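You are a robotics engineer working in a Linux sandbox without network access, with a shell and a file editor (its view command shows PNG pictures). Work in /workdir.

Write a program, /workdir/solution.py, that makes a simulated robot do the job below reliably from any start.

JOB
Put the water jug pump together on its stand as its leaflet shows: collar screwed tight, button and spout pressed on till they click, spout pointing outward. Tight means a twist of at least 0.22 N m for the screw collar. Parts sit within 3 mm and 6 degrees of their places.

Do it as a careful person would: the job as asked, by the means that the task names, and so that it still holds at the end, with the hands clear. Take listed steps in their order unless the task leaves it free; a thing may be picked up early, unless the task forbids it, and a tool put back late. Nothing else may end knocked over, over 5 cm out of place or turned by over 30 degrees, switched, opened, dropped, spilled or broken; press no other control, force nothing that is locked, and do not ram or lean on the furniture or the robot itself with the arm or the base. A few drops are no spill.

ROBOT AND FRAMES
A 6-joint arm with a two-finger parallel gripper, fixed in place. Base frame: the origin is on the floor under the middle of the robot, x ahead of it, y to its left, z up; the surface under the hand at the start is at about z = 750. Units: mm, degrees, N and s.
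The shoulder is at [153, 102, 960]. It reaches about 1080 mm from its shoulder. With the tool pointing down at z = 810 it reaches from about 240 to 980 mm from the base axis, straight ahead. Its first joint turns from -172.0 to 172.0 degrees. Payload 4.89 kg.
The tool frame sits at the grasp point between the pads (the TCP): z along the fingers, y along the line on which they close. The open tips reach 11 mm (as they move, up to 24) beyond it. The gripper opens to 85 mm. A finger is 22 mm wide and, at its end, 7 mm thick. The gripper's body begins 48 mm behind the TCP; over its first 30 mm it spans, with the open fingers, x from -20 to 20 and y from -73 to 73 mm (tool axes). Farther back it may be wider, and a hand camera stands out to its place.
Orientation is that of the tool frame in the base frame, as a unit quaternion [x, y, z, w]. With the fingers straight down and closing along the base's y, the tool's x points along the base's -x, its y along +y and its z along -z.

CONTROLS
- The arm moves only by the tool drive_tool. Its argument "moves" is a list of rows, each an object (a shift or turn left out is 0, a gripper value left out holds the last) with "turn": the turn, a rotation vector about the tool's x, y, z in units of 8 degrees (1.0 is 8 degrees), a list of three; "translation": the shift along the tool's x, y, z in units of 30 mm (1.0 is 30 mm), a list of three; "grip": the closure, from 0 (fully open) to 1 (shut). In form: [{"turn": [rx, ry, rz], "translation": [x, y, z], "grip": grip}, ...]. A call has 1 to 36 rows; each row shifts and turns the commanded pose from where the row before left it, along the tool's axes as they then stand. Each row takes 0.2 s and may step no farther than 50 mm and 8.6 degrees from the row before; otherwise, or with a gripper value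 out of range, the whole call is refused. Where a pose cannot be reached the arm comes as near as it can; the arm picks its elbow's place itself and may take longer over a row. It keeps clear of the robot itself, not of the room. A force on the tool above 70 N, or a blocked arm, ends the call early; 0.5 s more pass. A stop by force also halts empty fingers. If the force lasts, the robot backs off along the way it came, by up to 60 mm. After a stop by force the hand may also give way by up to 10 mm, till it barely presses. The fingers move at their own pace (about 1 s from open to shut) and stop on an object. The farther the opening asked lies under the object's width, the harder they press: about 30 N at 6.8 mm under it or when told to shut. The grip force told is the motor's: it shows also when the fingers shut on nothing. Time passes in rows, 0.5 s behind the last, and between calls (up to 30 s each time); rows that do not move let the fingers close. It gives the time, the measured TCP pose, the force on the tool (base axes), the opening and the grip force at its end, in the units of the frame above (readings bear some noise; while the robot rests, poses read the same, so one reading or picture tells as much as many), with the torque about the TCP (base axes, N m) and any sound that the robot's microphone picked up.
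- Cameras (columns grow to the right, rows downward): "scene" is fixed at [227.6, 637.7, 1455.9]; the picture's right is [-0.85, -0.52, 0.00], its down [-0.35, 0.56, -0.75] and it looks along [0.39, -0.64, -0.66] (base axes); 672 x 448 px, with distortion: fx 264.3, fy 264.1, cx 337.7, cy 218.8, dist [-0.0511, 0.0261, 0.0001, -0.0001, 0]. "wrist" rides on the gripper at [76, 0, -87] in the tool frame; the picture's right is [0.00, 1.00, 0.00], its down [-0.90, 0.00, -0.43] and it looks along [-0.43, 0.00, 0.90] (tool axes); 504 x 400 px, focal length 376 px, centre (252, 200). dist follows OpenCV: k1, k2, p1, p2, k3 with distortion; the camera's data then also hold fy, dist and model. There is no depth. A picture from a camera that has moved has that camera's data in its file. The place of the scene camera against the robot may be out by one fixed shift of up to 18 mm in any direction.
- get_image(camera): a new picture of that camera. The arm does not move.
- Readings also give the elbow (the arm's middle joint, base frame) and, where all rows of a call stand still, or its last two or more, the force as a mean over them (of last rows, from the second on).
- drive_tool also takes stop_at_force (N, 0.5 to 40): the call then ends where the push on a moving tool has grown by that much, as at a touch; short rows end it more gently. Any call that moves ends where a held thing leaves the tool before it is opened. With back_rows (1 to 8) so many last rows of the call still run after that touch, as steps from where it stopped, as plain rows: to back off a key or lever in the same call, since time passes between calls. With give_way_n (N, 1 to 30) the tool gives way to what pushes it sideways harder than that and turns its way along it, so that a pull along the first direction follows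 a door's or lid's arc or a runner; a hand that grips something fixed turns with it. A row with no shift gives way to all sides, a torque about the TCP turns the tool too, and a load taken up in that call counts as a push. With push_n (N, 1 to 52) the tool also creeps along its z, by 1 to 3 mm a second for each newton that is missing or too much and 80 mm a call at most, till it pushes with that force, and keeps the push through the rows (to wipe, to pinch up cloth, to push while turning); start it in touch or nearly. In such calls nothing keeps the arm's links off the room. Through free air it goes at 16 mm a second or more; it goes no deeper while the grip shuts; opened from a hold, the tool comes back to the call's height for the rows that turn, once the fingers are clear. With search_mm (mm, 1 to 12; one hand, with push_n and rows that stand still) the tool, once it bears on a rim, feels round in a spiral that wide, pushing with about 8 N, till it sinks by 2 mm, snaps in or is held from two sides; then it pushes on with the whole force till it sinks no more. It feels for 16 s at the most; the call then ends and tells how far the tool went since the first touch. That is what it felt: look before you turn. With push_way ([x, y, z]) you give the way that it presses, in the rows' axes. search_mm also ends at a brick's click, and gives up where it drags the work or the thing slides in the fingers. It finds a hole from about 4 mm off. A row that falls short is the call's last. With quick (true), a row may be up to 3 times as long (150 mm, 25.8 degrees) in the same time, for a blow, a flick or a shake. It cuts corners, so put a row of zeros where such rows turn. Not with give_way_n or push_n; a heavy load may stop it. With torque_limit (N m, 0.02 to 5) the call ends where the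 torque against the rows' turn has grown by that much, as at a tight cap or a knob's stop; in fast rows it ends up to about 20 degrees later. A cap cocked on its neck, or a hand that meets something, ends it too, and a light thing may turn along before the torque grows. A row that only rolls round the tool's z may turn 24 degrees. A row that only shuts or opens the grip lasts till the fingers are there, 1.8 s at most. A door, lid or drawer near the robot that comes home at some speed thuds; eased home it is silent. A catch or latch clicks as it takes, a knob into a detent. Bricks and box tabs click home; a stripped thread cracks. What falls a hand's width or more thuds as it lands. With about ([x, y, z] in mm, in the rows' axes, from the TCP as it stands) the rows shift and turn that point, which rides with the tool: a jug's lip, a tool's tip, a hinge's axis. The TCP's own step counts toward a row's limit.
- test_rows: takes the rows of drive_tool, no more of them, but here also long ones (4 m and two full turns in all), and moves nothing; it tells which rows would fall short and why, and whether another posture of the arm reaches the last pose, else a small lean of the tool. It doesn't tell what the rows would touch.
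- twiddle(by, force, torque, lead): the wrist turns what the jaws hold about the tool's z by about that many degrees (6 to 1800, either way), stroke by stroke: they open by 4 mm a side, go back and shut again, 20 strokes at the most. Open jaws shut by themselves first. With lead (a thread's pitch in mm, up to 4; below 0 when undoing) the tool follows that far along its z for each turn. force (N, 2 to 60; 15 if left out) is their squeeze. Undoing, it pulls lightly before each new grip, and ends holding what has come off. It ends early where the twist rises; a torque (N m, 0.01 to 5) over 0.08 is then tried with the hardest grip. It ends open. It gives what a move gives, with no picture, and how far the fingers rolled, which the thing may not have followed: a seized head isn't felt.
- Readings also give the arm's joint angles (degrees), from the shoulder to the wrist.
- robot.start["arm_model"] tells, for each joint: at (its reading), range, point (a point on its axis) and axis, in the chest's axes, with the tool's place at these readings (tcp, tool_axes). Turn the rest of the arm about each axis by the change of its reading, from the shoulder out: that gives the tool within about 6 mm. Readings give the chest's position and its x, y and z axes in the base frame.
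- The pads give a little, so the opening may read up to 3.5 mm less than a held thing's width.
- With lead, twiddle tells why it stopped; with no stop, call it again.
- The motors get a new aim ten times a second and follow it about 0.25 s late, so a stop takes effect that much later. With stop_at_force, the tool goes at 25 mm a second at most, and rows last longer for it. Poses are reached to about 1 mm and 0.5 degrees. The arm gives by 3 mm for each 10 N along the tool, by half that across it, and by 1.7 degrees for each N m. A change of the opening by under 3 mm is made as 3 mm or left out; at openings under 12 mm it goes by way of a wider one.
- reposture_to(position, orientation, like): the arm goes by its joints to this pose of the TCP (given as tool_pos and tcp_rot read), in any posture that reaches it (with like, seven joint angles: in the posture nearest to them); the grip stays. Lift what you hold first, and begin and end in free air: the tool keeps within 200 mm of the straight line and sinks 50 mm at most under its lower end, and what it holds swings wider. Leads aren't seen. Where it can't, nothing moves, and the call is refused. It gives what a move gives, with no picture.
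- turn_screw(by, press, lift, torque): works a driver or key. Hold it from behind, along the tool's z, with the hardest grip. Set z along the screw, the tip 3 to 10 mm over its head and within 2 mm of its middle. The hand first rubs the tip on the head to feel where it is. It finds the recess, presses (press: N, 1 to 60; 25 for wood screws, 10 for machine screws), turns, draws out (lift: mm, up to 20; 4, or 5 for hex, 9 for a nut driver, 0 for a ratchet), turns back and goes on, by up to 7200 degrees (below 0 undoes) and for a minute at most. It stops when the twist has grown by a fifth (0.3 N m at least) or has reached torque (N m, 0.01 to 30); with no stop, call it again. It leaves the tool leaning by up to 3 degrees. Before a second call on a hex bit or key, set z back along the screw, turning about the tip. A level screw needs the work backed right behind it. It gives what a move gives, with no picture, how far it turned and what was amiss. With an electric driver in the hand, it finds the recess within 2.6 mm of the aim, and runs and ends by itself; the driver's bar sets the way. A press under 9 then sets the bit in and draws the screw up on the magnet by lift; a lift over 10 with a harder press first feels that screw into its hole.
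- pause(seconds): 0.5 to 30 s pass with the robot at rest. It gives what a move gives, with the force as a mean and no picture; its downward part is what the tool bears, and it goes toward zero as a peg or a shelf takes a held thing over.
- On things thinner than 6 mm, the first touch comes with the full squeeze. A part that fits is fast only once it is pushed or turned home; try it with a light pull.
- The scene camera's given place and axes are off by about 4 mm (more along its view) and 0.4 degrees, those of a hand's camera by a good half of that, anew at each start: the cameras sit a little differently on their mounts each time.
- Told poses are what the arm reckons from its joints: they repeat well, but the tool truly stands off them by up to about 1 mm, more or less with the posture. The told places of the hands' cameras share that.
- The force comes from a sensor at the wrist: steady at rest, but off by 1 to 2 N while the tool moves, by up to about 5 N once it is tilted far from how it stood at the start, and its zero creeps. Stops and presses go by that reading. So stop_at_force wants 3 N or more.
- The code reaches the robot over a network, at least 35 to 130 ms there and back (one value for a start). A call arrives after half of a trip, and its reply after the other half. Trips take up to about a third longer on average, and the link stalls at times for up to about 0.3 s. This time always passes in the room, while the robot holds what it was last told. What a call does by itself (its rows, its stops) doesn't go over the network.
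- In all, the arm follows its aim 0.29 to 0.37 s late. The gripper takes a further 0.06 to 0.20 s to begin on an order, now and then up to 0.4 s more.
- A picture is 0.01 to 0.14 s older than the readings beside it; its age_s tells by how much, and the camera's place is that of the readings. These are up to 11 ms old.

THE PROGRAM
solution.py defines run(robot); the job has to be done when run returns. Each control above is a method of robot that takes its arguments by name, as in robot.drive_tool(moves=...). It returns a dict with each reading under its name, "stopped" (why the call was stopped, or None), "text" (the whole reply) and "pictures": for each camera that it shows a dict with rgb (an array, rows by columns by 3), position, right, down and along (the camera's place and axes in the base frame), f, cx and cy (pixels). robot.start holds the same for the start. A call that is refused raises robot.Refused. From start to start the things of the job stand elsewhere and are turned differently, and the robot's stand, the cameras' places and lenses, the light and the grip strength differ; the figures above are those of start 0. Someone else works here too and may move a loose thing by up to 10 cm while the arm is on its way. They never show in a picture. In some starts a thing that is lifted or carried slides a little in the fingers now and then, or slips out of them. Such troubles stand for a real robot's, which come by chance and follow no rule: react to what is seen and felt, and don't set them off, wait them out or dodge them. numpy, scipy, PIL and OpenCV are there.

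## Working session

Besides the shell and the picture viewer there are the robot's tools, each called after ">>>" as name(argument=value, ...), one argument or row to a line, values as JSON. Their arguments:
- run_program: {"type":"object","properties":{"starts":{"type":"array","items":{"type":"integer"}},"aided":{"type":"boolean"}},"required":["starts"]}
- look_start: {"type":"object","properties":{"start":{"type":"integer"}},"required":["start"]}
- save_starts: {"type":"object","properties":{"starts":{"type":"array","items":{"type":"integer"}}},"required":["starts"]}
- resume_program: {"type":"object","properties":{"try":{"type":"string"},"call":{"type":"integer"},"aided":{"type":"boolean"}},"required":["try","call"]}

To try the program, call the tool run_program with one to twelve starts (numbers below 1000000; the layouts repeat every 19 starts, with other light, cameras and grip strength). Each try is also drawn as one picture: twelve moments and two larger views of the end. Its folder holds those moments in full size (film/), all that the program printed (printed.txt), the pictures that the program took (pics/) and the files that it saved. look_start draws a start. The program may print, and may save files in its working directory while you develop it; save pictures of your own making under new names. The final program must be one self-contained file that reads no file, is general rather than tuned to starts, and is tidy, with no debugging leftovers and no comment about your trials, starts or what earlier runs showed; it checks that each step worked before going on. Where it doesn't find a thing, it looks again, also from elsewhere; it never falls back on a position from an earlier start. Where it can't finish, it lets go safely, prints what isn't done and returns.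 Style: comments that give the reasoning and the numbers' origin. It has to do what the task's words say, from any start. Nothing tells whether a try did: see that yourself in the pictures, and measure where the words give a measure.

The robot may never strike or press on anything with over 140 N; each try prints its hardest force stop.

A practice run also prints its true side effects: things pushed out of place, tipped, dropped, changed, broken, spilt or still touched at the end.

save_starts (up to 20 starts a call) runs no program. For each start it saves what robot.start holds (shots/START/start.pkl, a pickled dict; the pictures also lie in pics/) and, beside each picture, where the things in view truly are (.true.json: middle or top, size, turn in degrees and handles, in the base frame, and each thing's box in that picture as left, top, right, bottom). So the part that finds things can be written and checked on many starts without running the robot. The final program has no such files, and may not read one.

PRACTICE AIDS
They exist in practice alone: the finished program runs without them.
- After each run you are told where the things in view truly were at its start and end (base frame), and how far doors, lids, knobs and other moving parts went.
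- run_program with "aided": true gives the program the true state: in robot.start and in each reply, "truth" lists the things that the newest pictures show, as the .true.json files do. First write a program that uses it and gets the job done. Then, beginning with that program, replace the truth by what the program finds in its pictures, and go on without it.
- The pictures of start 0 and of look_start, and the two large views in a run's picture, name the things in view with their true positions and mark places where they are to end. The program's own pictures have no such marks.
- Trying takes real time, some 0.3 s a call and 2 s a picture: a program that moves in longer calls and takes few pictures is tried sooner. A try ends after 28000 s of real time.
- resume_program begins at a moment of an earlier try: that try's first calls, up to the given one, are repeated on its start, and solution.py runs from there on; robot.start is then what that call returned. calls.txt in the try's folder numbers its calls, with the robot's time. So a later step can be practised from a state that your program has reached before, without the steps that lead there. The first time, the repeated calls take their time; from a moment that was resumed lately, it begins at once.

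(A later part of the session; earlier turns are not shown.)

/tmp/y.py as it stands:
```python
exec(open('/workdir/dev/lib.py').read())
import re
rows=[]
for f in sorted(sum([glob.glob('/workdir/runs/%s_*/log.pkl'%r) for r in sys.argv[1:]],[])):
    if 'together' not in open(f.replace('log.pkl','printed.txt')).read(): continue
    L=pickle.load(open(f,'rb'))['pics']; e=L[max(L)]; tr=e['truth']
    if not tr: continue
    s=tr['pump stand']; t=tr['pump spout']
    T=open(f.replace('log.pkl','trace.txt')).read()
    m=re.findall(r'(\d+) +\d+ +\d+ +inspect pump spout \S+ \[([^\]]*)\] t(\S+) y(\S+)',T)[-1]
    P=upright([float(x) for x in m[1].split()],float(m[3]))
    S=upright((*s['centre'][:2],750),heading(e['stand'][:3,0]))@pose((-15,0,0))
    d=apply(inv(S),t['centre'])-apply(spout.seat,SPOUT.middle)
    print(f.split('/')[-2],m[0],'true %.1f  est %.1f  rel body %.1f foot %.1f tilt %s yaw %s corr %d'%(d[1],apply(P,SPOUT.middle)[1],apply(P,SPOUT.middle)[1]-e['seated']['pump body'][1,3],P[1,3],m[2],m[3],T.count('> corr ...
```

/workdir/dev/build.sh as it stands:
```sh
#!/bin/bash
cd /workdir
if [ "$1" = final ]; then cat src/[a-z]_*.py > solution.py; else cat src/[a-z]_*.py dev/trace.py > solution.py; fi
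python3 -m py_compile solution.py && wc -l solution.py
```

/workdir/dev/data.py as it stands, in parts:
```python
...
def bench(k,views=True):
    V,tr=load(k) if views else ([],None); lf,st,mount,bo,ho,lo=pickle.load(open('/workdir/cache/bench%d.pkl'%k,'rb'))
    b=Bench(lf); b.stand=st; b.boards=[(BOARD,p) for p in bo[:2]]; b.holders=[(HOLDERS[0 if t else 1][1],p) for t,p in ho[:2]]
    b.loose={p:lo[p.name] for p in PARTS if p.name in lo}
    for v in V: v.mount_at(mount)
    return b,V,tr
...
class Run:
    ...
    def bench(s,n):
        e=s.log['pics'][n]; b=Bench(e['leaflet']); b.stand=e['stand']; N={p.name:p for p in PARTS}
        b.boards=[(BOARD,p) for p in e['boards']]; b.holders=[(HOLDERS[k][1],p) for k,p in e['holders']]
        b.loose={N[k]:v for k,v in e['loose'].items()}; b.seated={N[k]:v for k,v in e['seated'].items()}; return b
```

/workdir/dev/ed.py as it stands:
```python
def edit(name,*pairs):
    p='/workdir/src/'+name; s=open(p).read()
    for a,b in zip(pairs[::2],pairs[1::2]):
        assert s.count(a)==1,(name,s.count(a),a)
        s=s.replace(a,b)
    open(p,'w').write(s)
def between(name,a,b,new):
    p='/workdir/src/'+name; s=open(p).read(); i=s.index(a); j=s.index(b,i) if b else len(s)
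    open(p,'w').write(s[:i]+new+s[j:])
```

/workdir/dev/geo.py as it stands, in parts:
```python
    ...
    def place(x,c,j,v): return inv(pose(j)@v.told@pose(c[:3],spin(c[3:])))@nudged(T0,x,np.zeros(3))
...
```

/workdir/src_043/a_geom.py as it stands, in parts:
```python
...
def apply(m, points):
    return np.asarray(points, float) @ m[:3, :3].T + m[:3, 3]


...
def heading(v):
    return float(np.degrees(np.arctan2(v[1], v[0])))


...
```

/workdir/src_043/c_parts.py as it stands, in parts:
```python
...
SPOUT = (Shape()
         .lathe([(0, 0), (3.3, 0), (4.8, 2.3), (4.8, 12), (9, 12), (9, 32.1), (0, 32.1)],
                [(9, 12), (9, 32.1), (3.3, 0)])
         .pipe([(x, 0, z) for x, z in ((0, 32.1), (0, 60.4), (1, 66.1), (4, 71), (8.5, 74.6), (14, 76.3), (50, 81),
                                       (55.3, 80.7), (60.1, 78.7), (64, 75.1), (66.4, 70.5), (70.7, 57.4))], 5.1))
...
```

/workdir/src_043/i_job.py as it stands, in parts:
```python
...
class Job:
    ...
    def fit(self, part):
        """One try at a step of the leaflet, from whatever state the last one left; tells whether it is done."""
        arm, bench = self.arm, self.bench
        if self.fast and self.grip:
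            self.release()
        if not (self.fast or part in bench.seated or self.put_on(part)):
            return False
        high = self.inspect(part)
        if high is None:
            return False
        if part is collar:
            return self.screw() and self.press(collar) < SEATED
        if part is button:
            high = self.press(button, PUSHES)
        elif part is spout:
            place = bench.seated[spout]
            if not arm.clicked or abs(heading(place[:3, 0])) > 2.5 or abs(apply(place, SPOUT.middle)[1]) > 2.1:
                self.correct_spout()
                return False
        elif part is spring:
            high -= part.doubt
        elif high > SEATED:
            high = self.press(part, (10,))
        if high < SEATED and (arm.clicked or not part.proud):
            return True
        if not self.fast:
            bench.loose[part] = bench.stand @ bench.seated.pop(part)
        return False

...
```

>>> run_program(
  starts=[169,171,172,173,174,175,176,177,178,179,180,181],
  aided=true,
)

```text
start 169: the program ran to its end; ended at 767 s after 423 calls; force stops 0; side effects: none; picture: runs/044_start169/film.png
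truly, at the start (base frame, mm): pump stand middle [725.0, -5.0, 790.0], turned -90.0 degrees; neck bung middle [757.0, 180.0, 766.0], turned 14.0 degrees; pump body middle [602.0, 318.0, 783.0], turned -139.0 degrees; riser tube middle [788.0, 291.0, 792.0], turned -143.0 degrees; valve ring middle [737.0, 344.0, 757.0], turned 35.0 degrees; pump spring middle [565.0, 151.0, 782.0], turned 68.0 degrees; pump bellows middle [676.0, -358.0, 790.0], turned 2.0 degrees; screw collar middle [665.0, -177.0, 765.0], turned -21.0 degrees; press button middle [555.0, -334.0, 759.0], turned 145.0 degrees; pump spout middle [783.0, -325.0, 808.0], turned -90.0 degrees; pump parts board middle [715.0, 215.0, 770.0], turned -90.0 degrees
truly, at the end (base frame, mm): pump stand middle [725.0, -5.0, 790.0], turned -90.0 degrees; pump body middle [724.0, -11.0, 821.0], turned -89.0 degrees; pump bellows middle [724.0, 9.0, 876.0], turned 37.0 degrees; screw collar middle [724.0, 10.0, 847.0], turned -131.0 degrees; press button middle [724.0, 9.0, 908.0], turned -169.0 degrees; pump spout middle [725.0, -87.0, 866.0], turned -91.0 degrees; pump parts board middle [715.0, 215.0, 770.0], turned -90.0 degrees; pump leaflet middle [965.0, -21.0, 883.0], turned -91.0 degrees
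The pump is together.

start 171: the program ran to its end; ended at 751 s after 393 calls; force stops 0; side effects: none; picture: runs/044_start171/film.png
truly, at the start (base frame, mm): pump stand middle [641.0, -75.0, 790.0], turned -71.0 degrees; neck bung middle [615.0, 273.0, 762.0], turned 123.0 degrees; pump body middle [733.0, 245.0, 787.0], turned 148.0 degrees; riser tube middle [626.0, 349.0, 784.0], turned -124.0 degrees; valve ring middle [563.0, 118.0, 765.0], turned -31.0 degrees; pump spring middle [478.0, 191.0, 782.0], turned -27.0 degrees; pump bellows middle [587.0, -400.0, 790.0], turned 161.0 degrees; screw collar middle [746.0, -361.0, 766.0], turned -79.0 degrees; press button middle [468.0, -260.0, 759.0], turned -175.0 degrees; pump spout middle [688.0, -345.0, 808.0], turned -85.0 degrees; spout board middle [630.0, -315.0, 764.0], turned -85.0 degrees
truly, at the end (base frame, mm): pump stand middle [641.0, -75.0, 790.0], turned -71.0 degrees; pump body middle [643.0, -81.0, 821.0], turned -71.0 degrees; pump bellows middle [636.0, -62.0, 876.0], turned -168.0 degrees; screw collar middle [636.0, -61.0, 847.0], turned 83.0 degrees; press button middle [636.0, -62.0, 908.0], turned -145.0 degrees; pump spout middle [667.0, -153.0, 866.0], turned -72.0 degrees; pump leaflet middle [875.0, -60.0, 883.0], turned -92.0 degrees; pump parts board middle [636.0, 159.0, 770.0], turned -90.0 degrees
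The pump is together.

start 172: the program ran to its end; ended at 730 s after 423 calls; force stops 0; side effects: none; picture: runs/044_start172/film.png
truly, at the start (base frame, mm): pump stand middle [686.0, 79.0, 790.0], turned -98.0 degrees; neck bung middle [527.0, 85.0, 758.0], turned 107.0 degrees; pump body middle [650.0, 383.0, 786.0], turned 101.0 degrees; riser tube middle [555.0, 217.0, 784.0], turned 100.0 degrees; valve ring middle [497.0, 236.0, 757.0], turned 24.0 degrees; pump spring middle [895.0, 406.0, 782.0], turned 128.0 degrees; pump bellows middle [483.0, -38.0, 782.0], turned 11.0 degrees; screw collar middle [651.0, -294.0, 764.0], turned 93.0 degrees; press button middle [891.0, -312.0, 759.0], turned -65.0 degrees; pump spout middle [712.0, -207.0, 808.0], turned -93.0 degrees; spout board middle [659.0, -170.0, 764.0], turned -93.0 degrees; pump leaflet middle [893.0, 68.0, 883.0], turned -90.0 degrees
truly, at the end (base frame, mm): pump stand middle [686.0, 79.0, 790.0], turned -98.0 degrees; pump body middle [685.0, 72.0, 821.0], turned -97.0 degrees; pump bellows middle [687.0, 92.0, 876.0], turned 27.0 degrees; screw collar middle [687.0, 93.0, 847.0], turned -16.0 degrees; press button middle [687.0, 92.0, 908.0], turned -34.0 degrees; pump spout middle [675.0, -3.0, 866.0], turned -98.0 degrees; pump leaflet middle [893.0, 68.0, 883.0], turned -90.0 degrees; pump parts board middle [665.0, 315.0, 770.0], turned -90.0 degrees; spout board middle [659.0, -170.0, 764.0], turned -93.0 degrees
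The pump is together.

start 173: the program ran to its end; ended at 991 s after 586 calls; force stops 0; side effects: none; picture: runs/044_start173/film.png
truly, at the start (base frame, mm): pump stand middle [700.0, -170.0, 790.0], turned -95.0 degrees; neck bung middle [537.0, -12.0, 758.0], turned -179.0 degrees; pump body middle [612.0, 182.0, 780.0], turned 160.0 degrees; riser tube middle [823.0, 208.0, 784.0], turned -16.0 degrees; valve ring middle [746.0, 156.0, 765.0], turned -24.0 degrees; pump spring middle [821.0, 40.0, 790.0], turned -46.0 degrees; pump bellows middle [678.0, -424.0, 790.0], turned -154.0 degrees; screw collar middle [544.0, -424.0, 760.0], turned -173.0 degrees; press button middle [674.0, -514.0, 767.0], turned -15.0 degrees; pump spout middle [770.0, -449.0, 808.0], turned -90.0 degrees
truly, at the end (base frame, mm): pump stand middle [700.0, -170.0, 790.0], turned -95.0 degrees; pump body middle [700.0, -177.0, 821.0], turned -94.0 degrees; pump bellows middle [702.0, -156.0, 876.0], turned -120.0 degrees; screw collar middle [701.0, -156.0, 847.0], turned 31.0 degrees; press button middle [702.0, -156.0, 908.0], turned 21.0 degrees; pump spout middle [695.0, -253.0, 866.0], turned -94.0 degrees; pump parts board middle [724.0, 76.0, 770.0], turned -91.0 degrees; pump leaflet middle [967.0, -185.0, 883.0], turned -93.0 degrees
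Trying again: the neck bung slipped out of the fingers
Trying again: the valve ring slipped out of the fingers
Trying again: the press button slipped out of the fingers
Trying again: the pump spout slipped out of the fingers
The pump is together.

start 174: the program ran to its end; ended at 783 s after 443 calls; force stops 0; side effects: none; picture: runs/044_start174/film.png
truly, at the start (base frame, mm): pump stand middle [650.0, 76.0, 790.0], turned -87.0 degrees; neck bung middle [510.0, 392.0, 764.0], turned -143.0 degrees; pump body middle [478.0, 281.0, 778.0], turned 7.0 degrees; riser tube middle [812.0, 358.0, 784.0], turned -99.0 degrees; valve ring middle [660.0, 280.0, 765.0], turned 14.0 degrees; pump spring middle [497.0, 65.0, 782.0], turned -138.0 degrees; pump bellows middle [466.0, 142.0, 782.0], turned 23.0 degrees; screw collar middle [529.0, -267.0, 765.0], turned -29.0 degrees; press button middle [440.0, -76.0, 759.0], turned 62.0 degrees; pump spout middle [676.0, -211.0, 808.0], turned -92.0 degrees; pump parts board middle [615.0, 315.0, 770.0], turned -90.0 degrees; pump leaflet middle [857.0, 68.0, 883.0], turned -87.0 degrees
truly, at the end (base frame, mm): pump stand middle [615.0, 102.0, 790.0], turned -88.0 degrees; pump body middle [615.0, 95.0, 821.0], turned -87.0 degrees; pump bellows middle [614.0, 117.0, 876.0], turned 24.0 degrees; screw collar middle [614.0, 116.0, 847.0], turned -93.0 degrees; press button middle [614.0, 117.0, 908.0], turned 93.0 degrees; pump spout middle [618.0, 19.0, 866.0], turned -88.0 degrees; pump leaflet middle [857.0, 68.0, 883.0], turned -87.0 degrees; pump parts board middle [615.0, 315.0, 770.0], turned -90.0 degrees
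The pump is together.

start 175: the program ran to its end; ended at 721 s after 429 calls; force stops 0; side effects: none; picture: runs/044_start175/film.png
truly, at the start (base frame, mm): pump stand middle [694.0, -214.0, 790.0], turned -88.0 degrees; neck bung middle [736.0, 156.0, 758.0], turned -77.0 degrees; pump body middle [529.0, 9.0, 781.0], turned -129.0 degrees; riser tube middle [678.0, -30.0, 792.0], turned 106.0 degrees; valve ring middle [920.0, 41.0, 757.0], turned -105.0 degrees; pump spring middle [508.0, -131.0, 782.0], turned -60.0 degrees; pump bellows middle [548.0, -224.0, 782.0], turned 7.0 degrees; screw collar middle [571.0, -661.0, 760.0], turned 96.0 degrees; press button middle [527.0, -455.0, 759.0], turned -165.0 degrees; pump spout middle [738.0, -470.0, 808.0], turned -88.0 degrees; pump parts board middle [665.0, 15.0, 770.0], turned -90.0 degrees
truly, at the end (base frame, mm): pump stand middle [694.0, -214.0, 790.0], turned -88.0 degrees; pump body middle [694.0, -221.0, 821.0], turned -87.0 degrees; pump bellows middle [694.0, -201.0, 876.0], turned 25.0 degrees; screw collar middle [693.0, -200.0, 847.0], turned -40.0 degrees; press button middle [694.0, -201.0, 908.0], turned -134.0 degrees; pump spout middle [699.0, -297.0, 866.0], turned -87.0 degrees; pump parts board middle [665.0, 15.0, 770.0], turned -90.0 degrees; pump leaflet middle [914.0, -219.0, 883.0], turned -89.0 degrees
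The pump is together.

start 176: the program ran to its end; ended at 1036 s after 650 calls; force stops 0; side effects: none; picture: runs/044_start176/film.png
truly, at the start (base frame, mm): pump stand middle [675.0, 45.0, 790.0], turned -90.0 degrees; neck bung middle [718.0, 422.0, 758.0], turned 91.0 degrees; pump body middle [557.0, 233.0, 786.0], turned -174.0 degrees; riser tube middle [558.0, 134.0, 784.0], turned 167.0 degrees; valve ring middle [799.0, 284.0, 757.0], turned -2.0 degrees; pump spring middle [887.0, 325.0, 782.0], turned 142.0 degrees; pump bellows middle [585.0, -285.0, 790.0], turned -16.0 degrees; screw collar middle [541.0, -33.0, 760.0], turned -117.0 degrees; press button middle [851.0, -281.0, 759.0], turned 166.0 degrees; pump spout middle [735.0, -282.0, 808.0], turned -95.0 degrees; pump parts board middle [665.0, 265.0, 770.0], turned -90.0 degrees; pump leaflet middle [915.0, 14.0, 883.0], turned -87.0 degrees
truly, at the end (base frame, mm): pump stand middle [675.0, 45.0, 790.0], turned -90.0 degrees; pump body middle [675.0, 39.0, 821.0], turned -90.0 degrees; pump bellows middle [675.0, 60.0, 876.0], turned 21.0 degrees; screw collar middle [675.0, 60.0, 847.0], turned 72.0 degrees; press button middle [675.0, 60.0, 908.0], turned -167.0 degrees; pump spout middle [675.0, -37.0, 866.0], turned -90.0 degrees; pump parts board middle [665.0, 265.0, 770.0], turned -90.0 degrees; pump leaflet middle [915.0, 14.0, 883.0], turned -87.0 degrees
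Trying again: the pump spring slipped out of the fingers
The pump is together.

start 177: the program ran to its end; ended at 698 s after 405 calls; force stops 0; side effects: none; picture: runs/044_start177/film.png
truly, at the start (base frame, mm): pump stand middle [742.0, 70.0, 790.0], turned -103.0 degrees; neck bung middle [747.0, 303.0, 766.0], turned -78.0 degrees; pump body middle [644.0, 314.0, 786.0], turned -73.0 degrees; riser tube middle [873.0, 476.0, 784.0], turned -48.0 degrees; valve ring middle [757.0, 219.0, 765.0], turned -38.0 degrees; pump spring middle [937.0, 366.0, 782.0], turned 39.0 degrees; pump bellows middle [815.0, -125.0, 790.0], turned -19.0 degrees; screw collar middle [681.0, -150.0, 768.0], turned -2.0 degrees; press button middle [545.0, -190.0, 759.0], turned 25.0 degrees; pump spout middle [772.0, -216.0, 808.0], turned -90.0 degrees; pump parts board middle [715.0, 315.0, 770.0], turned -90.0 degrees
truly, at the end (base frame, mm): pump stand middle [742.0, 70.0, 790.0], turned -103.0 degrees; pump body middle [741.0, 65.0, 821.0], turned -103.0 degrees; pump bellows middle [746.0, 84.0, 876.0], turned -20.0 degrees; screw collar middle [746.0, 85.0, 847.0], turned -157.0 degrees; press button middle [746.0, 84.0, 908.0], turned 56.0 degrees; pump spout middle [724.0, -10.0, 866.0], turned -103.0 degrees; pump leaflet middle [974.0, 65.0, 883.0], turned -90.0 degrees; pump parts board middle [715.0, 315.0, 770.0], turned -90.0 degrees; spout board middle [718.0, -181.0, 764.0], turned -90.0 degrees
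The pump is together.

start 178: the program ran to its end; ended at 710 s after 405 calls; force stops 0; side effects: none; picture: runs/044_start178/film.png
truly, at the start (base frame, mm): pump stand middle [731.0, 333.0, 790.0], turned -37.0 degrees; neck bung middle [503.0, 253.0, 758.0], turned 140.0 degrees; pump body middle [401.0, 464.0, 783.0], turned -61.0 degrees; riser tube middle [493.0, 666.0, 784.0], turned 103.0 degrees; valve ring middle [414.0, 573.0, 757.0], turned 60.0 degrees; pump spring middle [548.0, 523.0, 790.0], turned -59.0 degrees; pump bellows middle [815.0, 75.0, 790.0], turned -155.0 degrees; screw collar middle [744.0, 116.0, 764.0], turned -55.0 degrees; press button middle [604.0, 236.0, 759.0], turned -146.0 degrees; pump spout middle [961.0, 149.0, 808.0], turned -40.0 degrees; pump parts board middle [549.0, 478.0, 770.0], turned -49.0 degrees
truly, at the end (base frame, mm): pump stand middle [731.0, 333.0, 790.0], turned -37.0 degrees; pump body middle [736.0, 330.0, 821.0], turned -36.0 degrees; pump bellows middle [719.0, 342.0, 876.0], turned -122.0 degrees; screw collar middle [719.0, 342.0, 847.0], turned 137.0 degrees; press button middle [719.0, 342.0, 908.0], turned -130.0 degrees; pump spout middle [798.0, 285.0, 866.0], turned -36.0 degrees; pump leaflet middle [845.0, 503.0, 883.0], turned -45.0 degrees; pump parts board middle [549.0, 478.0, 770.0], turned -49.0 degrees
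The pump is together.

start 179: the program ran to its end; ended at 706 s after 401 calls; force stops 0; side effects: none; picture: runs/044_start179/film.png
truly, at the start (base frame, mm): pump stand middle [631.0, -27.0, 790.0], turned -96.0 degrees; neck bung middle [420.0, 189.0, 758.0], turned 9.0 degrees; pump body middle [662.0, 171.0, 786.0], turned 62.0 degrees; riser tube middle [664.0, 301.0, 792.0], turned 39.0 degrees; valve ring middle [549.0, 337.0, 757.0], turned 65.0 degrees; pump spring middle [514.0, 32.0, 782.0], turned -11.0 degrees; pump bellows middle [672.0, -199.0, 790.0], turned 85.0 degrees; screw collar middle [462.0, -265.0, 760.0], turned 167.0 degrees; press button middle [616.0, -325.0, 767.0], turned 73.0 degrees; pump spout middle [691.0, -314.0, 808.0], turned -93.0 degrees; pump parts board middle [629.0, 204.0, 770.0], turned -89.0 degrees
truly, at the end (base frame, mm): pump stand middle [631.0, -27.0, 790.0], turned -96.0 degrees; pump body middle [631.0, -33.0, 821.0], turned -95.0 degrees; pump bellows middle [633.0, -13.0, 876.0], turned 102.0 degrees; screw collar middle [632.0, -12.0, 847.0], turned 0.0 degrees; press button middle [633.0, -13.0, 908.0], turned 88.0 degrees; pump spout middle [625.0, -109.0, 866.0], turned -95.0 degrees; pump parts board middle [629.0, 204.0, 770.0], turned -89.0 degrees; pump leaflet middle [878.0, 3.0, 883.0], turned -91.0 degrees
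The pump is together.

start 180: the program ran to its end; ended at 780 s after 456 calls; force stops 0; side effects: none; picture: runs/044_start180/film.png
truly, at the start (base frame, mm): pump stand middle [778.0, -16.0, 790.0], turned -99.0 degrees; neck bung middle [939.0, 424.0, 758.0], turned 114.0 degrees; pump body middle [580.0, 246.0, 778.0], turned -114.0 degrees; riser tube middle [644.0, -6.0, 784.0], turned 39.0 degrees; valve ring middle [872.0, 244.0, 762.0], turned 78.0 degrees; pump spring middle [569.0, 96.0, 782.0], turned -178.0 degrees; pump bellows middle [909.0, -255.0, 772.0], turned -92.0 degrees; screw collar middle [527.0, -184.0, 760.0], turned 169.0 degrees; press button middle [701.0, -272.0, 767.0], turned 10.0 degrees; pump spout middle [810.0, -298.0, 808.0], turned -91.0 degrees; spout board middle [756.0, -263.0, 764.0], turned -91.0 degrees; pump parts board middle [765.0, 215.0, 770.0], turned -90.0 degrees
truly, at the end (base frame, mm): pump stand middle [778.0, -16.0, 790.0], turned -99.0 degrees; pump body middle [778.0, -21.0, 821.0], turned -98.0 degrees; pump bellows middle [781.0, 0.0, 876.0], turned -71.0 degrees; screw collar middle [781.0, -1.0, 847.0], turned 21.0 degrees; press button middle [781.0, 0.0, 908.0], turned 40.0 degrees; pump spout middle [767.0, -97.0, 866.0], turned -98.0 degrees; pump parts board middle [765.0, 215.0, 770.0], turned -90.0 degrees; pump leaflet middle [1022.0, -43.0, 883.0], turned -87.0 degrees; spout board middle [755.0, -263.0, 764.0], turned -91.0 degrees
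Trying again: the valve ring slipped out of the fingers
The pump is together.

start 181: the program ran to its end; ended at 802 s after 423 calls; force stops 0; side effects: none; picture: runs/044_start181/film.png
truly, at the start (base frame, mm): pump stand middle [552.0, 544.0, 790.0], turned -45.0 degrees; neck bung middle [317.0, 908.0, 758.0], turned 145.0 degrees; pump body middle [375.0, 605.0, 786.0], turned 135.0 degrees; riser tube middle [457.0, 942.0, 784.0], turned -26.0 degrees; valve ring middle [363.0, 781.0, 765.0], turned -2.0 degrees; pump spring middle [664.0, 476.0, 782.0], turned 125.0 degrees; pump bellows middle [554.0, 249.0, 782.0], turned 150.0 degrees; screw collar middle [659.0, 278.0, 768.0], turned 69.0 degrees; press button middle [749.0, 228.0, 767.0], turned 109.0 degrees; pump spout middle [792.0, 368.0, 808.0], turned -45.0 degrees; spout board middle [728.0, 354.0, 764.0], turned -45.0 degrees
truly, at the end (base frame, mm): pump stand middle [552.0, 544.0, 790.0], turned -45.0 degrees; pump body middle [556.0, 540.0, 821.0], turned -47.0 degrees; pump bellows middle [542.0, 556.0, 876.0], turned 177.0 degrees; screw collar middle [542.0, 555.0, 847.0], turned -133.0 degrees; press button middle [542.0, 556.0, 908.0], turned -161.0 degrees; pump spout middle [608.0, 485.0, 866.0], turned -47.0 degrees; pump leaflet middle [704.0, 715.0, 883.0], turned -42.0 degrees; pump parts board middle [389.0, 693.0, 770.0], turned -45.0 degrees
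The pump is together.
```

```bash
cd /workdir && export OMP_NUM_THREADS=1; sed -n '/> fit pump spring/,/fit pump bellows True/p' runs/044_start176/trace.txt | cut -c1-150 | grep -v "drive 4 False" | head -90; python3 dev/t_inner.py 042 044; python3 /tmp/y.py 044; grep -h "explore  stand" runs/044_*/trace.txt | cut -c1-160 | grep -v "missing \[\]"
```

```text
 198  50   53 > fit pump spring
 205  52   55   locate pump spring [886.3 324.9 749.9] t0.0 y179 ERR [-0.7 -0.1  0.4] tilt 0/0
 213  53   55   take pump spring gap 28.5 force 26 slant 0 pose [13.  0. -0.  6.]
 215  54   55   in_fingers [-3.6  0.   3.9] [-0.1  1.6 -1.5] 0.54 ERR [ 2.8  0.4 -3.7] tilt 2/0
 219  55   55   in_fingers [-0.   0.  -0.1] [ 0. -0. -2.] 0.53 ERR [ 2.9 -0.5 -3.5] tilt 0/2
 221  56   56   in_fingers [-0. -0.  0.] [ 0.1 -0.  -0.9] 0.51 ERR [ 2.8 -0.3 -4.2] tilt 0/2
 252  57   56   in_fingers [ 0.  -0.  -0.1] [ 0.1  0.  -1.3] 0.54 ERR [ 3.  -0.5 -3.6] tilt 0/2
 254  58   56   in_fingers [-0. -0. -0.] [ 0.1 -0.  -0.9] 0.50 ERR [ 2.6 -0.4 -4.2] tilt 0/2
 280  58   57   insert pump spring False at [ 2.7  0.  91. ] t0.2 y-100
 280  58   57   > set_down 
 282  58   58     drive  False tcp [457.9 227.5 845.9] F [0.2, 0.5, 0.0] T [-0.06, 0.04, 0.02] gap 19.2/0.0 stopped in row 13: the held thing left the
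 284  58   58   ! set_down  Trouble('the pump spring slipped out of the fingers')
 284  58   58 ! fit pump spring Trouble('the pump spring slipped out of the fingers')
 284  58   58 > fit pump spring
 295  62   62   find pump spring 0.17 [711.8 321.2 753.1] t11.1 y-0
 316  72   62   survey  10
 316  72   69   find pump spring 0.35 [554.6 240.5 764.2] t82.3 y151
 323  74   70   find pump spring 0.37 [495.7 220.9 760.7] t86.0 y-72
 323  74   70   locate pump spring [555.2 243.5 762.4] t89.3 y-70 ERR [ 3.7  2.3 -2.2] tilt 89/90
 331  75   71   take pump spring gap 29.2 force 26 slant 45 pose [ 14. -45.  -4.  -3.]
 333  76   71   in_fingers [ 0.  -0.2  1.2] [-0.3  0.  -0.5] 0.30 ERR [ 3.4  0.9 -1.5] tilt 90/90
 337  77   71   in_fingers [0.  0.  0.6] [-1.2  0.  -0.6] 0.47 ERR [ 2.1 -0.2  2.9] tilt 1/1
 339  78   72   in_fingers [ 0.   0.1 -0. ] [-0.3  0.   0.1] 0.51 ERR [ 2.2 -0.7  2.4] tilt 0/1
 370  79   72   in_fingers [ 0.   0.  -0.1] [-0.6  0.  -0.3] 0.50 ERR [ 1.2 -0.7  3. ] tilt 0/0
 372  80   72   in_fingers [ 0.   0.1 -0.1] [-1.  -0.  -0.7] 0.50 ERR [ 1.9 -0.5  2.5] tilt 1/0
 398  80   73   insert pump spring False at [ 2.8  0.8 98.1] t0.1 y-5
 398  80   73   > set_down 
 404  80   73   set_down  
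 404  80   73 fit pump spring False
 404  80   73 > fit pump spring
 413  82   75   locate pump spring [459.9 228.7 751.2] t0.0 y88 ERR [-1.1 -0.3  1.7] tilt 0/0
 421  83   75   take pump spring gap 29.6 force 28 slant 0 pose [13. -0. -0. -2.]
 423  84   75   in_fingers [-0.   0.  -0.7] [ 0.  -0.1  1. ] 0.49 ERR [-1.2 -0.2  1.8] tilt 0/0
 427  85   75   in_fingers [-0.   0.1 -0.1] [-0.3 -0.   1.5] 0.47 ERR [-0.2  0.5  2. ] tilt 0/0
 429  86   76   in_fingers [-0.   0.   0.1] [-0.  -0.   2.2] 0.50 ERR [-1.1 -0.3  2. ] tilt 0/0
 437  86   76   insert pump spring True at [-1.1  0.  83. ] t0.3 y157
 444  88   77   inspect pump spring 0.3 [-0.5  0.5 78.3] t0.0 y160 ERR [-0.2  0.  -0.3] tilt 0/0
 444  88   77 fit pump spring True
 444  88   77 > fit pump bellows
 449  90   78   find pump bellows 0.41 [ 585.2 -285.9  753.4] t3.6 y-0
 449  90   78   locate pump bellows [ 584.  -285.2  757.7] t0.6 y0 ERR [-0.7 -0.3 -0.3] tilt 1/0
 457  91   78   take pump bellows gap 40.0 force 29 slant 0 pose [-42.   0.  -0.   2.]
 459  92   79   in_fingers [ 4.4 -0.7 27.2] [  1.  -16.6  -0.2] 0.46 ERR [-4.1  2.2 -5.8] tilt 17/0
 463  93   79   in_fingers [-4.2  0.6 -6.9] [-1.  17.7 -0.1] 0.63 ERR [-0.5  0.4  0.9] tilt 18/17
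 463  93   79   line_up pump bellows True False
 467  94   79   in_fingers [ 0.1  0.  -0.2] [-0. -0.  0.] 0.57 ERR [-0.1  0.6  0.8] tilt 0/1
 469  95   79   in_fingers [-0.  0.  0.] [-0.   0.1  0. ] 0.59 ERR [-0.6  0.1  0.5] tilt 0/1
 472  95   80   insert pump bellows True at [ 0.4  1.8 95.3] t0.3 y120
 480  97   80   inspect pump bellows 0.4 [ 0.1  1.2 94.4] t0.0 y120 ERR [-0.6  0.4  0.3] tilt 0/0
 480  97   80 fit pump bellows True
neck bung     n=23 aside med 0.7 max 1.5 | dz 0.0..0.0 | tilt max 0 | yaw max 0 []
pump body     n=23 aside med 0.8 max 1.3 | dz -0.5..-0.5 | tilt max 0 | yaw max 2 []
riser tube    n=23 aside med 1.0 max 2.1 | dz 0.0..0.0 | tilt max 0 | yaw max 0 []
valve ring    n=23 aside med 1.0 max 2.1 | dz 0.0..0.0 | tilt max 0 | yaw max 0 []
pump spring   n=23 aside med 1.0 max 3.1 | dz 0.5..0.5 | tilt max 0 | yaw max 0 [('044_start172', 99, [3.1, 0.5, 0.0, -0.0])]
pump bellows  n=23 aside med 1.1 max 2.1 | dz 0.0..0.0 | tilt max 0 | yaw max 0 []
screw collar  n=23 aside med 0.8 max 1.4 | dz 0.0..0.0 | tilt max 0 | yaw max 0 []
press button  n=23 aside med 1.1 max 2.1 | dz 0.5..0.5 | tilt max 0 | yaw max 0 []
pump spout    n=23 aside med 1.0 max 2.7 | dz 0.6..0.6 | tilt max 0 | yaw max 2 []
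044_start169 421 true -0.2  est -0.6  rel body 0.4 foot 0.0 tilt 0.0 yaw -1 corr 1
044_start171 391 true -1.3  est -1.3  rel body -2.4 foot -0.7 tilt 0.0 yaw -1 corr 0
044_start172 421 true 0.4  est 0.2  rel body 1.0 foot 0.2 tilt 0.0 yaw 0 corr 1
044_start173 584 true 2.3  est 1.6  rel body 1.8 foot 1.0 tilt 0.0 yaw 1 corr 2
044_start174 441 true -0.1  est -0.3  rel body 0.4 foot -0.3 tilt 0.0 yaw -0 corr 1
044_start175 427 true 2.4  est 1.7  rel body 2.1 foot 1.1 tilt 0.0 yaw 1 corr 0
044_start176 648 true 0.0  est 0.2  rel body -0.7 foot 0.2 tilt 0.0 yaw 0 corr 0
044_start177 403 true 1.0  est 0.2  rel body -0.5 foot 0.2 tilt 0.0 yaw 0 corr 0
044_start178 403 true 1.8  est 0.8  rel body -0.2 foot 0.8 tilt 0.0 yaw 0 corr 0
044_start179 399 true 2.6  est 1.9  rel body 1.6 foot 1.3 tilt 0.0 yaw 1 corr 0
044_start180 454 true 2.5  est 2.0  rel body 1.2 foot 0.8 tilt 0.0 yaw 2 corr 0
044_start181 421 true -2.3  est -2.2  rel body -2.6 foot -1.0 tilt 0.0 yaw -2 corr 0
  38  16   48 explore  stand [ 693.2 -199.8  750. ] t0.0 y-88 mount [-3.4  0.1 -2.4] boards 2 missing ['pump spring']
  38  17   49 explore  stand [539.4 555.3 750. ] t0.0 y-45 mount [0.4 0.4 0.8] boards 2 missing ['pump spring']
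```

```bash
cd /workdir && cat > /tmp/e.py <<'E'
exec(open('/workdir/dev/ed.py').read())
edit('i_job.py','''            place = bench.seated[spout]
            if not arm.clicked or abs(heading(place[:3, 0])) > 2.5 or abs(apply(place, SPOUT.middle)[1]) > 2.1:
''','''            place = bench.seated[spout]  # the push can swing it aside; its middle is measured to about 1 mm
            if not arm.clicked or abs(heading(place[:3, 0])) > 2.5 or abs(apply(place, SPOUT.middle)[1]) > 1.7:
''')
E
python3 /tmp/e.py; dev/build.sh
```

```text
1896 solution.py
```

>>> run_program(
  starts=[182,183,184,185,186,187,188,189,190,191,192,193],
  aided=true,
)

```text
start 182: the program ran to its end; ended at 851 s after 491 calls; force stops 0; side effects: none; picture: runs/045_start182/film.png
truly, at the start (base frame, mm): pump stand middle [646.0, -25.0, 790.0], turned -97.0 degrees; neck bung middle [631.0, 379.0, 758.0], turned 140.0 degrees; pump body middle [474.0, 29.0, 778.0], turned -145.0 degrees; riser tube middle [546.0, 207.0, 792.0], turned 146.0 degrees; valve ring middle [778.0, 268.0, 757.0], turned -103.0 degrees; pump spring middle [660.0, 216.0, 790.0], turned -165.0 degrees; pump bellows middle [631.0, -203.0, 790.0], turned 160.0 degrees; screw collar middle [524.0, -194.0, 765.0], turned -55.0 degrees; press button middle [545.0, -465.0, 759.0], turned -152.0 degrees; pump spout middle [696.0, -297.0, 808.0], turned -92.0 degrees; spout board middle [642.0, -261.0, 764.0], turned -92.0 degrees
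truly, at the end (base frame, mm): pump stand middle [686.0, -51.0, 790.0], turned -99.0 degrees; pump body middle [685.0, -57.0, 821.0], turned -98.0 degrees; pump bellows middle [688.0, -37.0, 876.0], turned 175.0 degrees; screw collar middle [688.0, -36.0, 847.0], turned 106.0 degrees; press button middle [688.0, -37.0, 908.0], turned -107.0 degrees; pump spout middle [673.0, -132.0, 866.0], turned -99.0 degrees; pump leaflet middle [878.0, -22.0, 883.0], turned -90.0 degrees; spout board middle [642.0, -261.0, 764.0], turned -92.0 degrees; pump parts board middle [606.0, 205.0, 770.0], turned -89.0 degrees
Trying again: the riser tube slipped out of the fingers
The pump is together.

start 183: the program ran to its end; ended at 718 s after 403 calls; force stops 0; side effects: none; picture: runs/045_start183/film.png
truly, at the start (base frame, mm): pump stand middle [625.0, -5.0, 790.0], turned -90.0 degrees; neck bung middle [626.0, 328.0, 763.0], turned 72.0 degrees; pump body middle [445.0, -102.0, 778.0], turned 133.0 degrees; riser tube middle [626.0, 400.0, 784.0], turned 10.0 degrees; valve ring middle [733.0, 40.0, 757.0], turned 3.0 degrees; pump spring middle [474.0, 49.0, 782.0], turned 61.0 degrees; pump bellows middle [612.0, -166.0, 790.0], turned 102.0 degrees; screw collar middle [448.0, -233.0, 760.0], turned -1.0 degrees; press button middle [531.0, -346.0, 767.0], turned 128.0 degrees; pump spout middle [679.0, -290.0, 808.0], turned -91.0 degrees; pump leaflet middle [870.0, -9.0, 883.0], turned -88.0 degrees; spout board middle [624.0, -255.0, 764.0], turned -91.0 degrees; pump parts board middle [615.0, 215.0, 770.0], turned -90.0 degrees
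truly, at the end (base frame, mm): pump stand middle [625.0, -5.0, 790.0], turned -90.0 degrees; pump body middle [625.0, -11.0, 821.0], turned -89.0 degrees; pump bellows middle [624.0, 10.0, 876.0], turned 119.0 degrees; screw collar middle [625.0, 10.0, 847.0], turned -155.0 degrees; press button middle [624.0, 10.0, 908.0], turned 175.0 degrees; pump spout middle [626.0, -87.0, 866.0], turned -90.0 degrees; pump parts board middle [615.0, 215.0, 770.0], turned -90.0 degrees; pump leaflet middle [870.0, -9.0, 883.0], turned -88.0 degrees
The pump is together.

start 184: the program ran to its end; ended at 770 s after 453 calls; force stops 0; side effects: none; picture: runs/045_start184/film.png
truly, at the start (base frame, mm): pump stand middle [613.0, 83.0, 790.0], turned -84.0 degrees; neck bung middle [499.0, 400.0, 764.0], turned 93.0 degrees; pump body middle [557.0, 257.0, 786.0], turned -6.0 degrees; riser tube middle [577.0, 493.0, 784.0], turned -96.0 degrees; valve ring middle [404.0, 232.0, 757.0], turned -40.0 degrees; pump spring middle [715.0, 496.0, 782.0], turned -104.0 degrees; pump bellows middle [632.0, -324.0, 782.0], turned 56.0 degrees; screw collar middle [585.0, -73.0, 768.0], turned -164.0 degrees; press button middle [479.0, -193.0, 759.0], turned -89.0 degrees; pump spout middle [670.0, -199.0, 808.0], turned -90.0 degrees; spout board middle [615.0, -165.0, 764.0], turned -90.0 degrees
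truly, at the end (base frame, mm): pump stand middle [613.0, 83.0, 790.0], turned -84.0 degrees; pump body middle [614.0, 76.0, 821.0], turned -83.0 degrees; pump bellows middle [611.0, 97.0, 876.0], turned 102.0 degrees; screw collar middle [611.0, 97.0, 847.0], turned 41.0 degrees; press button middle [611.0, 97.0, 908.0], turned -74.0 degrees; pump spout middle [622.0, 0.0, 866.0], turned -83.0 degrees; pump parts board middle [604.0, 307.0, 770.0], turned -91.0 degrees; pump leaflet middle [866.0, 104.0, 883.0], turned -93.0 degrees; spout board middle [615.0, -165.0, 764.0], turned -90.0 degrees
Trying again: the valve ring slipped out of the fingers
The pump is together.

start 185: the program ran to its end; ended at 762 s after 422 calls; force stops 0; side effects: none; picture: runs/045_start185/film.png
truly, at the start (base frame, mm): pump stand middle [652.0, 84.0, 790.0], turned -96.0 degrees; neck bung middle [683.0, 525.0, 758.0], turned 90.0 degrees; pump body middle [568.0, 265.0, 786.0], turned 96.0 degrees; riser tube middle [438.0, 277.0, 784.0], turned 75.0 degrees; valve ring middle [780.0, 328.0, 757.0], turned 76.0 degrees; pump spring middle [497.0, 161.0, 782.0], turned -57.0 degrees; pump bellows middle [531.0, -226.0, 790.0], turned -80.0 degrees; screw collar middle [419.0, -186.0, 760.0], turned 152.0 degrees; press button middle [458.0, -87.0, 759.0], turned -167.0 degrees; pump spout middle [670.0, -199.0, 808.0], turned -90.0 degrees; pump parts board middle [615.0, 315.0, 770.0], turned -90.0 degrees
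truly, at the end (base frame, mm): pump stand middle [652.0, 84.0, 790.0], turned -96.0 degrees; pump body middle [651.0, 78.0, 821.0], turned -95.0 degrees; pump bellows middle [654.0, 99.0, 876.0], turned -51.0 degrees; screw collar middle [653.0, 98.0, 847.0], turned 13.0 degrees; press button middle [654.0, 99.0, 908.0], turned -136.0 degrees; pump spout middle [645.0, 2.0, 866.0], turned -95.0 degrees; pump leaflet middle [876.0, 86.0, 883.0], turned -91.0 degrees; pump parts board middle [615.0, 315.0, 770.0], turned -90.0 degrees; spout board middle [615.0, -165.0, 764.0], turned -90.0 degrees
Trying again: the pump body slipped out of the fingers
The pump is together.

start 186: the program ran to its end; ended at 838 s after 471 calls; force stops 0; side effects: none; picture: runs/045_start186/film.png
truly, at the start (base frame, mm): pump stand middle [702.0, 122.0, 790.0], turned -98.0 degrees; neck bung middle [811.0, 492.0, 758.0], turned 49.0 degrees; pump body middle [531.0, 311.0, 781.0], turned 145.0 degrees; riser tube middle [733.0, 563.0, 784.0], turned 142.0 degrees; valve ring middle [629.0, 540.0, 757.0], turned -17.0 degrees; pump spring middle [664.0, 404.0, 790.0], turned 47.0 degrees; pump bellows middle [617.0, -60.0, 790.0], turned 36.0 degrees; screw collar middle [842.0, -134.0, 760.0], turned -91.0 degrees; press button middle [621.0, -170.0, 767.0], turned 85.0 degrees; pump spout middle [698.0, -133.0, 808.0], turned -90.0 degrees; spout board middle [644.0, -99.0, 764.0], turned -90.0 degrees
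truly, at the end (base frame, mm): pump stand middle [702.0, 122.0, 790.0], turned -98.0 degrees; pump body middle [701.0, 116.0, 821.0], turned -96.0 degrees; pump bellows middle [704.0, 136.0, 876.0], turned 56.0 degrees; screw collar middle [703.0, 137.0, 847.0], turned 127.0 degrees; press button middle [704.0, 136.0, 908.0], turned 84.0 degrees; pump spout middle [692.0, 40.0, 866.0], turned -98.0 degrees; pump leaflet middle [923.0, 151.0, 883.0], turned -90.0 degrees; spout board middle [644.0, -99.0, 764.0], turned -90.0 degrees; pump parts board middle [665.0, 365.0, 770.0], turned -90.0 degrees
Trying again: the fingers did not close on the press button
The pump is together.

start 187: the program ran to its end; ended at 784 s after 459 calls; force stops 0; side effects: none; picture: runs/045_start187/film.png
truly, at the start (base frame, mm): pump stand middle [629.0, -81.0, 790.0], turned -92.0 degrees; neck bung middle [461.0, 75.0, 758.0], turned 88.0 degrees; pump body middle [469.0, -49.0, 778.0], turned 23.0 degrees; riser tube middle [702.0, 49.0, 792.0], turned -141.0 degrees; valve ring middle [613.0, 333.0, 757.0], turned -54.0 degrees; pump spring middle [712.0, 227.0, 790.0], turned 136.0 degrees; pump bellows middle [672.0, -506.0, 782.0], turned -142.0 degrees; screw collar middle [491.0, -224.0, 764.0], turned -129.0 degrees; press button middle [693.0, -256.0, 767.0], turned 69.0 degrees; pump spout middle [670.0, -349.0, 808.0], turned -90.0 degrees; pump parts board middle [624.0, 141.0, 770.0], turned -86.0 degrees; pump leaflet middle [848.0, -69.0, 883.0], turned -92.0 degrees
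truly, at the end (base frame, mm): pump stand middle [629.0, -81.0, 790.0], turned -92.0 degrees; pump body middle [629.0, -86.0, 821.0], turned -91.0 degrees; pump bellows middle [629.0, -65.0, 876.0], turned -111.0 degrees; screw collar middle [629.0, -66.0, 847.0], turned 32.0 degrees; press button middle [629.0, -65.0, 908.0], turned 103.0 degrees; pump spout middle [628.0, -162.0, 866.0], turned -91.0 degrees; pump leaflet middle [848.0, -69.0, 883.0], turned -92.0 degrees; pump parts board middle [624.0, 141.0, 770.0], turned -86.0 degrees; spout board middle [615.0, -316.0, 764.0], turned -90.0 degrees
The pump is together.

start 188: the program ran to its end; ended at 867 s after 501 calls; force stops 0; side effects: none; picture: runs/045_start188/film.png
truly, at the start (base frame, mm): pump stand middle [725.0, -5.0, 790.0], turned -90.0 degrees; neck bung middle [757.0, 180.0, 766.0], turned 14.0 degrees; pump body middle [602.0, 318.0, 783.0], turned -139.0 degrees; riser tube middle [788.0, 291.0, 792.0], turned -143.0 degrees; valve ring middle [737.0, 343.0, 757.0], turned 35.0 degrees; pump spring middle [565.0, 151.0, 782.0], turned 68.0 degrees; pump bellows middle [676.0, -358.0, 790.0], turned 2.0 degrees; screw collar middle [665.0, -178.0, 765.0], turned -21.0 degrees; press button middle [555.0, -334.0, 759.0], turned 145.0 degrees; pump spout middle [783.0, -325.0, 808.0], turned -90.0 degrees; pump parts board middle [715.0, 215.0, 770.0], turned -90.0 degrees
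truly, at the end (base frame, mm): pump stand middle [725.0, -5.0, 790.0], turned -90.0 degrees; pump body middle [725.0, -11.0, 821.0], turned -89.0 degrees; pump bellows middle [725.0, 10.0, 876.0], turned 2.0 degrees; screw collar middle [725.0, 9.0, 847.0], turned -132.0 degrees; press button middle [725.0, 10.0, 908.0], turned -169.0 degrees; pump spout middle [726.0, -88.0, 866.0], turned -90.0 degrees; pump parts board middle [715.0, 215.0, 770.0], turned -90.0 degrees; pump leaflet middle [965.0, -22.0, 883.0], turned -91.0 degrees
Trying again: the pump body slipped out of the fingers
Trying again: the pump spring slipped out of the fingers
Trying again: the pump bellows is no longer where it was
The pump is together.

start 189: the program ran to its end; ended at 780 s after 453 calls; force stops 0; side effects: none; picture: runs/045_start189/film.png
truly, at the start (base frame, mm): pump stand middle [606.0, 75.0, 790.0], turned -92.0 degrees; neck bung middle [741.0, 451.0, 758.0], turned 156.0 degrees; pump body middle [669.0, 328.0, 786.0], turned -5.0 degrees; riser tube middle [366.0, 259.0, 784.0], turned 101.0 degrees; valve ring middle [525.0, 223.0, 761.0], turned 98.0 degrees; pump spring middle [729.0, 147.0, 782.0], turned 75.0 degrees; pump bellows middle [757.0, -66.0, 782.0], turned 107.0 degrees; screw collar middle [607.0, -211.0, 768.0], turned -65.0 degrees; press button middle [467.0, -330.0, 759.0], turned 38.0 degrees; pump spout middle [670.0, -199.0, 808.0], turned -90.0 degrees; spout board middle [615.0, -165.0, 764.0], turned -90.0 degrees
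truly, at the end (base frame, mm): pump stand middle [606.0, 75.0, 790.0], turned -92.0 degrees; pump body middle [605.0, 69.0, 821.0], turned -91.0 degrees; pump bellows middle [606.0, 89.0, 876.0], turned 89.0 degrees; screw collar middle [606.0, 89.0, 847.0], turned 124.0 degrees; press button middle [606.0, 89.0, 908.0], turned 85.0 degrees; pump spout middle [603.0, -8.0, 866.0], turned -92.0 degrees; pump leaflet middle [867.0, 73.0, 883.0], turned -89.0 degrees; pump parts board middle [629.0, 309.0, 770.0], turned -87.0 degrees; spout board middle [615.0, -165.0, 764.0], turned -90.0 degrees
The pump is together.

start 190: the program ran to its end; ended at 744 s after 432 calls; force stops 0; side effects: none; picture: runs/045_start190/film.png
truly, at the start (base frame, mm): pump stand middle [641.0, -75.0, 790.0], turned -71.0 degrees; neck bung middle [615.0, 273.0, 762.0], turned 123.0 degrees; pump body middle [733.0, 245.0, 787.0], turned 148.0 degrees; riser tube middle [626.0, 349.0, 784.0], turned -124.0 degrees; valve ring middle [563.0, 118.0, 765.0], turned -31.0 degrees; pump spring middle [478.0, 191.0, 782.0], turned -27.0 degrees; pump bellows middle [587.0, -400.0, 790.0], turned 161.0 degrees; screw collar middle [746.0, -361.0, 766.0], turned -79.0 degrees; press button middle [468.0, -260.0, 759.0], turned -175.0 degrees; pump spout middle [688.0, -345.0, 808.0], turned -85.0 degrees; spout board middle [630.0, -315.0, 764.0], turned -85.0 degrees
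truly, at the end (base frame, mm): pump stand middle [641.0, -75.0, 790.0], turned -71.0 degrees; pump body middle [643.0, -81.0, 821.0], turned -70.0 degrees; pump bellows middle [636.0, -62.0, 876.0], turned -173.0 degrees; screw collar middle [636.0, -62.0, 847.0], turned 68.0 degrees; press button middle [636.0, -62.0, 908.0], turned -162.0 degrees; pump spout middle [669.0, -153.0, 866.0], turned -70.0 degrees; pump leaflet middle [875.0, -60.0, 883.0], turned -92.0 degrees; pump parts board middle [636.0, 159.0, 770.0], turned -90.0 degrees; spout board middle [630.0, -315.0, 764.0], turned -86.0 degrees
Trying again: the press button is no longer where it was
The pump is together.

start 191: the program ran to its end; ended at 1240 s after 705 calls; force stops 0; side effects: none; picture: runs/045_start191/film.png
truly, at the start (base frame, mm): pump stand middle [686.0, 79.0, 790.0], turned -98.0 degrees; neck bung middle [527.0, 85.0, 758.0], turned 107.0 degrees; pump body middle [650.0, 383.0, 786.0], turned 101.0 degrees; riser tube middle [555.0, 217.0, 784.0], turned 100.0 degrees; valve ring middle [497.0, 236.0, 757.0], turned 24.0 degrees; pump spring middle [895.0, 406.0, 782.0], turned 128.0 degrees; pump bellows middle [483.0, -38.0, 782.0], turned 11.0 degrees; screw collar middle [651.0, -294.0, 764.0], turned 93.0 degrees; press button middle [891.0, -312.0, 759.0], turned -65.0 degrees; pump spout middle [712.0, -207.0, 808.0], turned -93.0 degrees; spout board middle [659.0, -170.0, 764.0], turned -93.0 degrees; pump leaflet middle [893.0, 68.0, 883.0], turned -90.0 degrees
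truly, at the end (base frame, mm): pump stand middle [686.0, 79.0, 790.0], turned -98.0 degrees; pump body middle [686.0, 73.0, 821.0], turned -97.0 degrees; pump bellows middle [688.0, 94.0, 876.0], turned -146.0 degrees; screw collar middle [688.0, 94.0, 847.0], turned -2.0 degrees; press button middle [688.0, 94.0, 908.0], turned -57.0 degrees; pump spout middle [676.0, -2.0, 866.0], turned -98.0 degrees; pump leaflet middle [893.0, 68.0, 883.0], turned -90.0 degrees; pump parts board middle [665.0, 315.0, 770.0], turned -90.0 degrees; spout board middle [659.0, -170.0, 764.0], turned -93.0 degrees
Trying again: the pump body slipped out of the fingers
Trying again: the valve ring slipped out of the fingers
Trying again: the pump bellows slipped out of the fingers
Trying again: the pump bellows slipped out of the fingers
Trying again: the press button slipped out of the fingers
The pump is together.

start 192: the program ran to its end; ended at 746 s after 419 calls; force stops 0; side effects: none; picture: runs/045_start192/film.png
truly, at the start (base frame, mm): pump stand middle [700.0, -170.0, 790.0], turned -95.0 degrees; neck bung middle [537.0, -13.0, 758.0], turned -179.0 degrees; pump body middle [612.0, 182.0, 780.0], turned 160.0 degrees; riser tube middle [824.0, 207.0, 784.0], turned -16.0 degrees; valve ring middle [746.0, 155.0, 765.0], turned -24.0 degrees; pump spring middle [821.0, 39.0, 790.0], turned -46.0 degrees; pump bellows middle [678.0, -424.0, 790.0], turned -154.0 degrees; screw collar middle [544.0, -425.0, 760.0], turned -173.0 degrees; press button middle [674.0, -514.0, 767.0], turned -15.0 degrees; pump spout middle [770.0, -449.0, 808.0], turned -90.0 degrees
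truly, at the end (base frame, mm): pump stand middle [700.0, -170.0, 790.0], turned -95.0 degrees; pump body middle [700.0, -176.0, 821.0], turned -94.0 degrees; pump bellows middle [702.0, -155.0, 876.0], turned -122.0 degrees; screw collar middle [701.0, -155.0, 847.0], turned 32.0 degrees; press button middle [702.0, -155.0, 908.0], turned 16.0 degrees; pump spout middle [695.0, -252.0, 866.0], turned -94.0 degrees; pump parts board middle [724.0, 75.0, 770.0], turned -91.0 degrees; pump leaflet middle [967.0, -185.0, 883.0], turned -93.0 degrees
The pump is together.

start 193: the program ran to its end; ended at 779 s after 470 calls; force stops 0; side effects: none; picture: runs/045_start193/film.png
truly, at the start (base frame, mm): pump stand middle [650.0, 76.0, 790.0], turned -87.0 degrees; neck bung middle [510.0, 392.0, 764.0], turned -143.0 degrees; pump body middle [478.0, 281.0, 778.0], turned 7.0 degrees; riser tube middle [812.0, 358.0, 784.0], turned -99.0 degrees; valve ring middle [660.0, 280.0, 765.0], turned 14.0 degrees; pump spring middle [497.0, 65.0, 782.0], turned -138.0 degrees; pump bellows middle [466.0, 142.0, 782.0], turned 23.0 degrees; screw collar middle [529.0, -267.0, 765.0], turned -29.0 degrees; press button middle [440.0, -76.0, 759.0], turned 62.0 degrees; pump spout middle [676.0, -211.0, 808.0], turned -92.0 degrees; spout board middle [622.0, -174.0, 764.0], turned -92.0 degrees
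truly, at the end (base frame, mm): pump stand middle [650.0, 76.0, 790.0], turned -87.0 degrees; pump body middle [649.0, 70.0, 821.0], turned -86.0 degrees; pump bellows middle [648.0, 91.0, 876.0], turned 2.0 degrees; screw collar middle [648.0, 91.0, 847.0], turned -107.0 degrees; press button middle [648.0, 91.0, 908.0], turned 78.0 degrees; pump spout middle [654.0, -6.0, 866.0], turned -87.0 degrees; pump leaflet middle [857.0, 68.0, 883.0], turned -87.0 degrees; pump parts board middle [615.0, 315.0, 770.0], turned -90.0 degrees; spout board middle [623.0, -174.0, 764.0], turned -92.0 degrees
Trying again: the valve ring slid in the fingers
Trying again: the pump bellows slid in the fingers
The pump is together.
```

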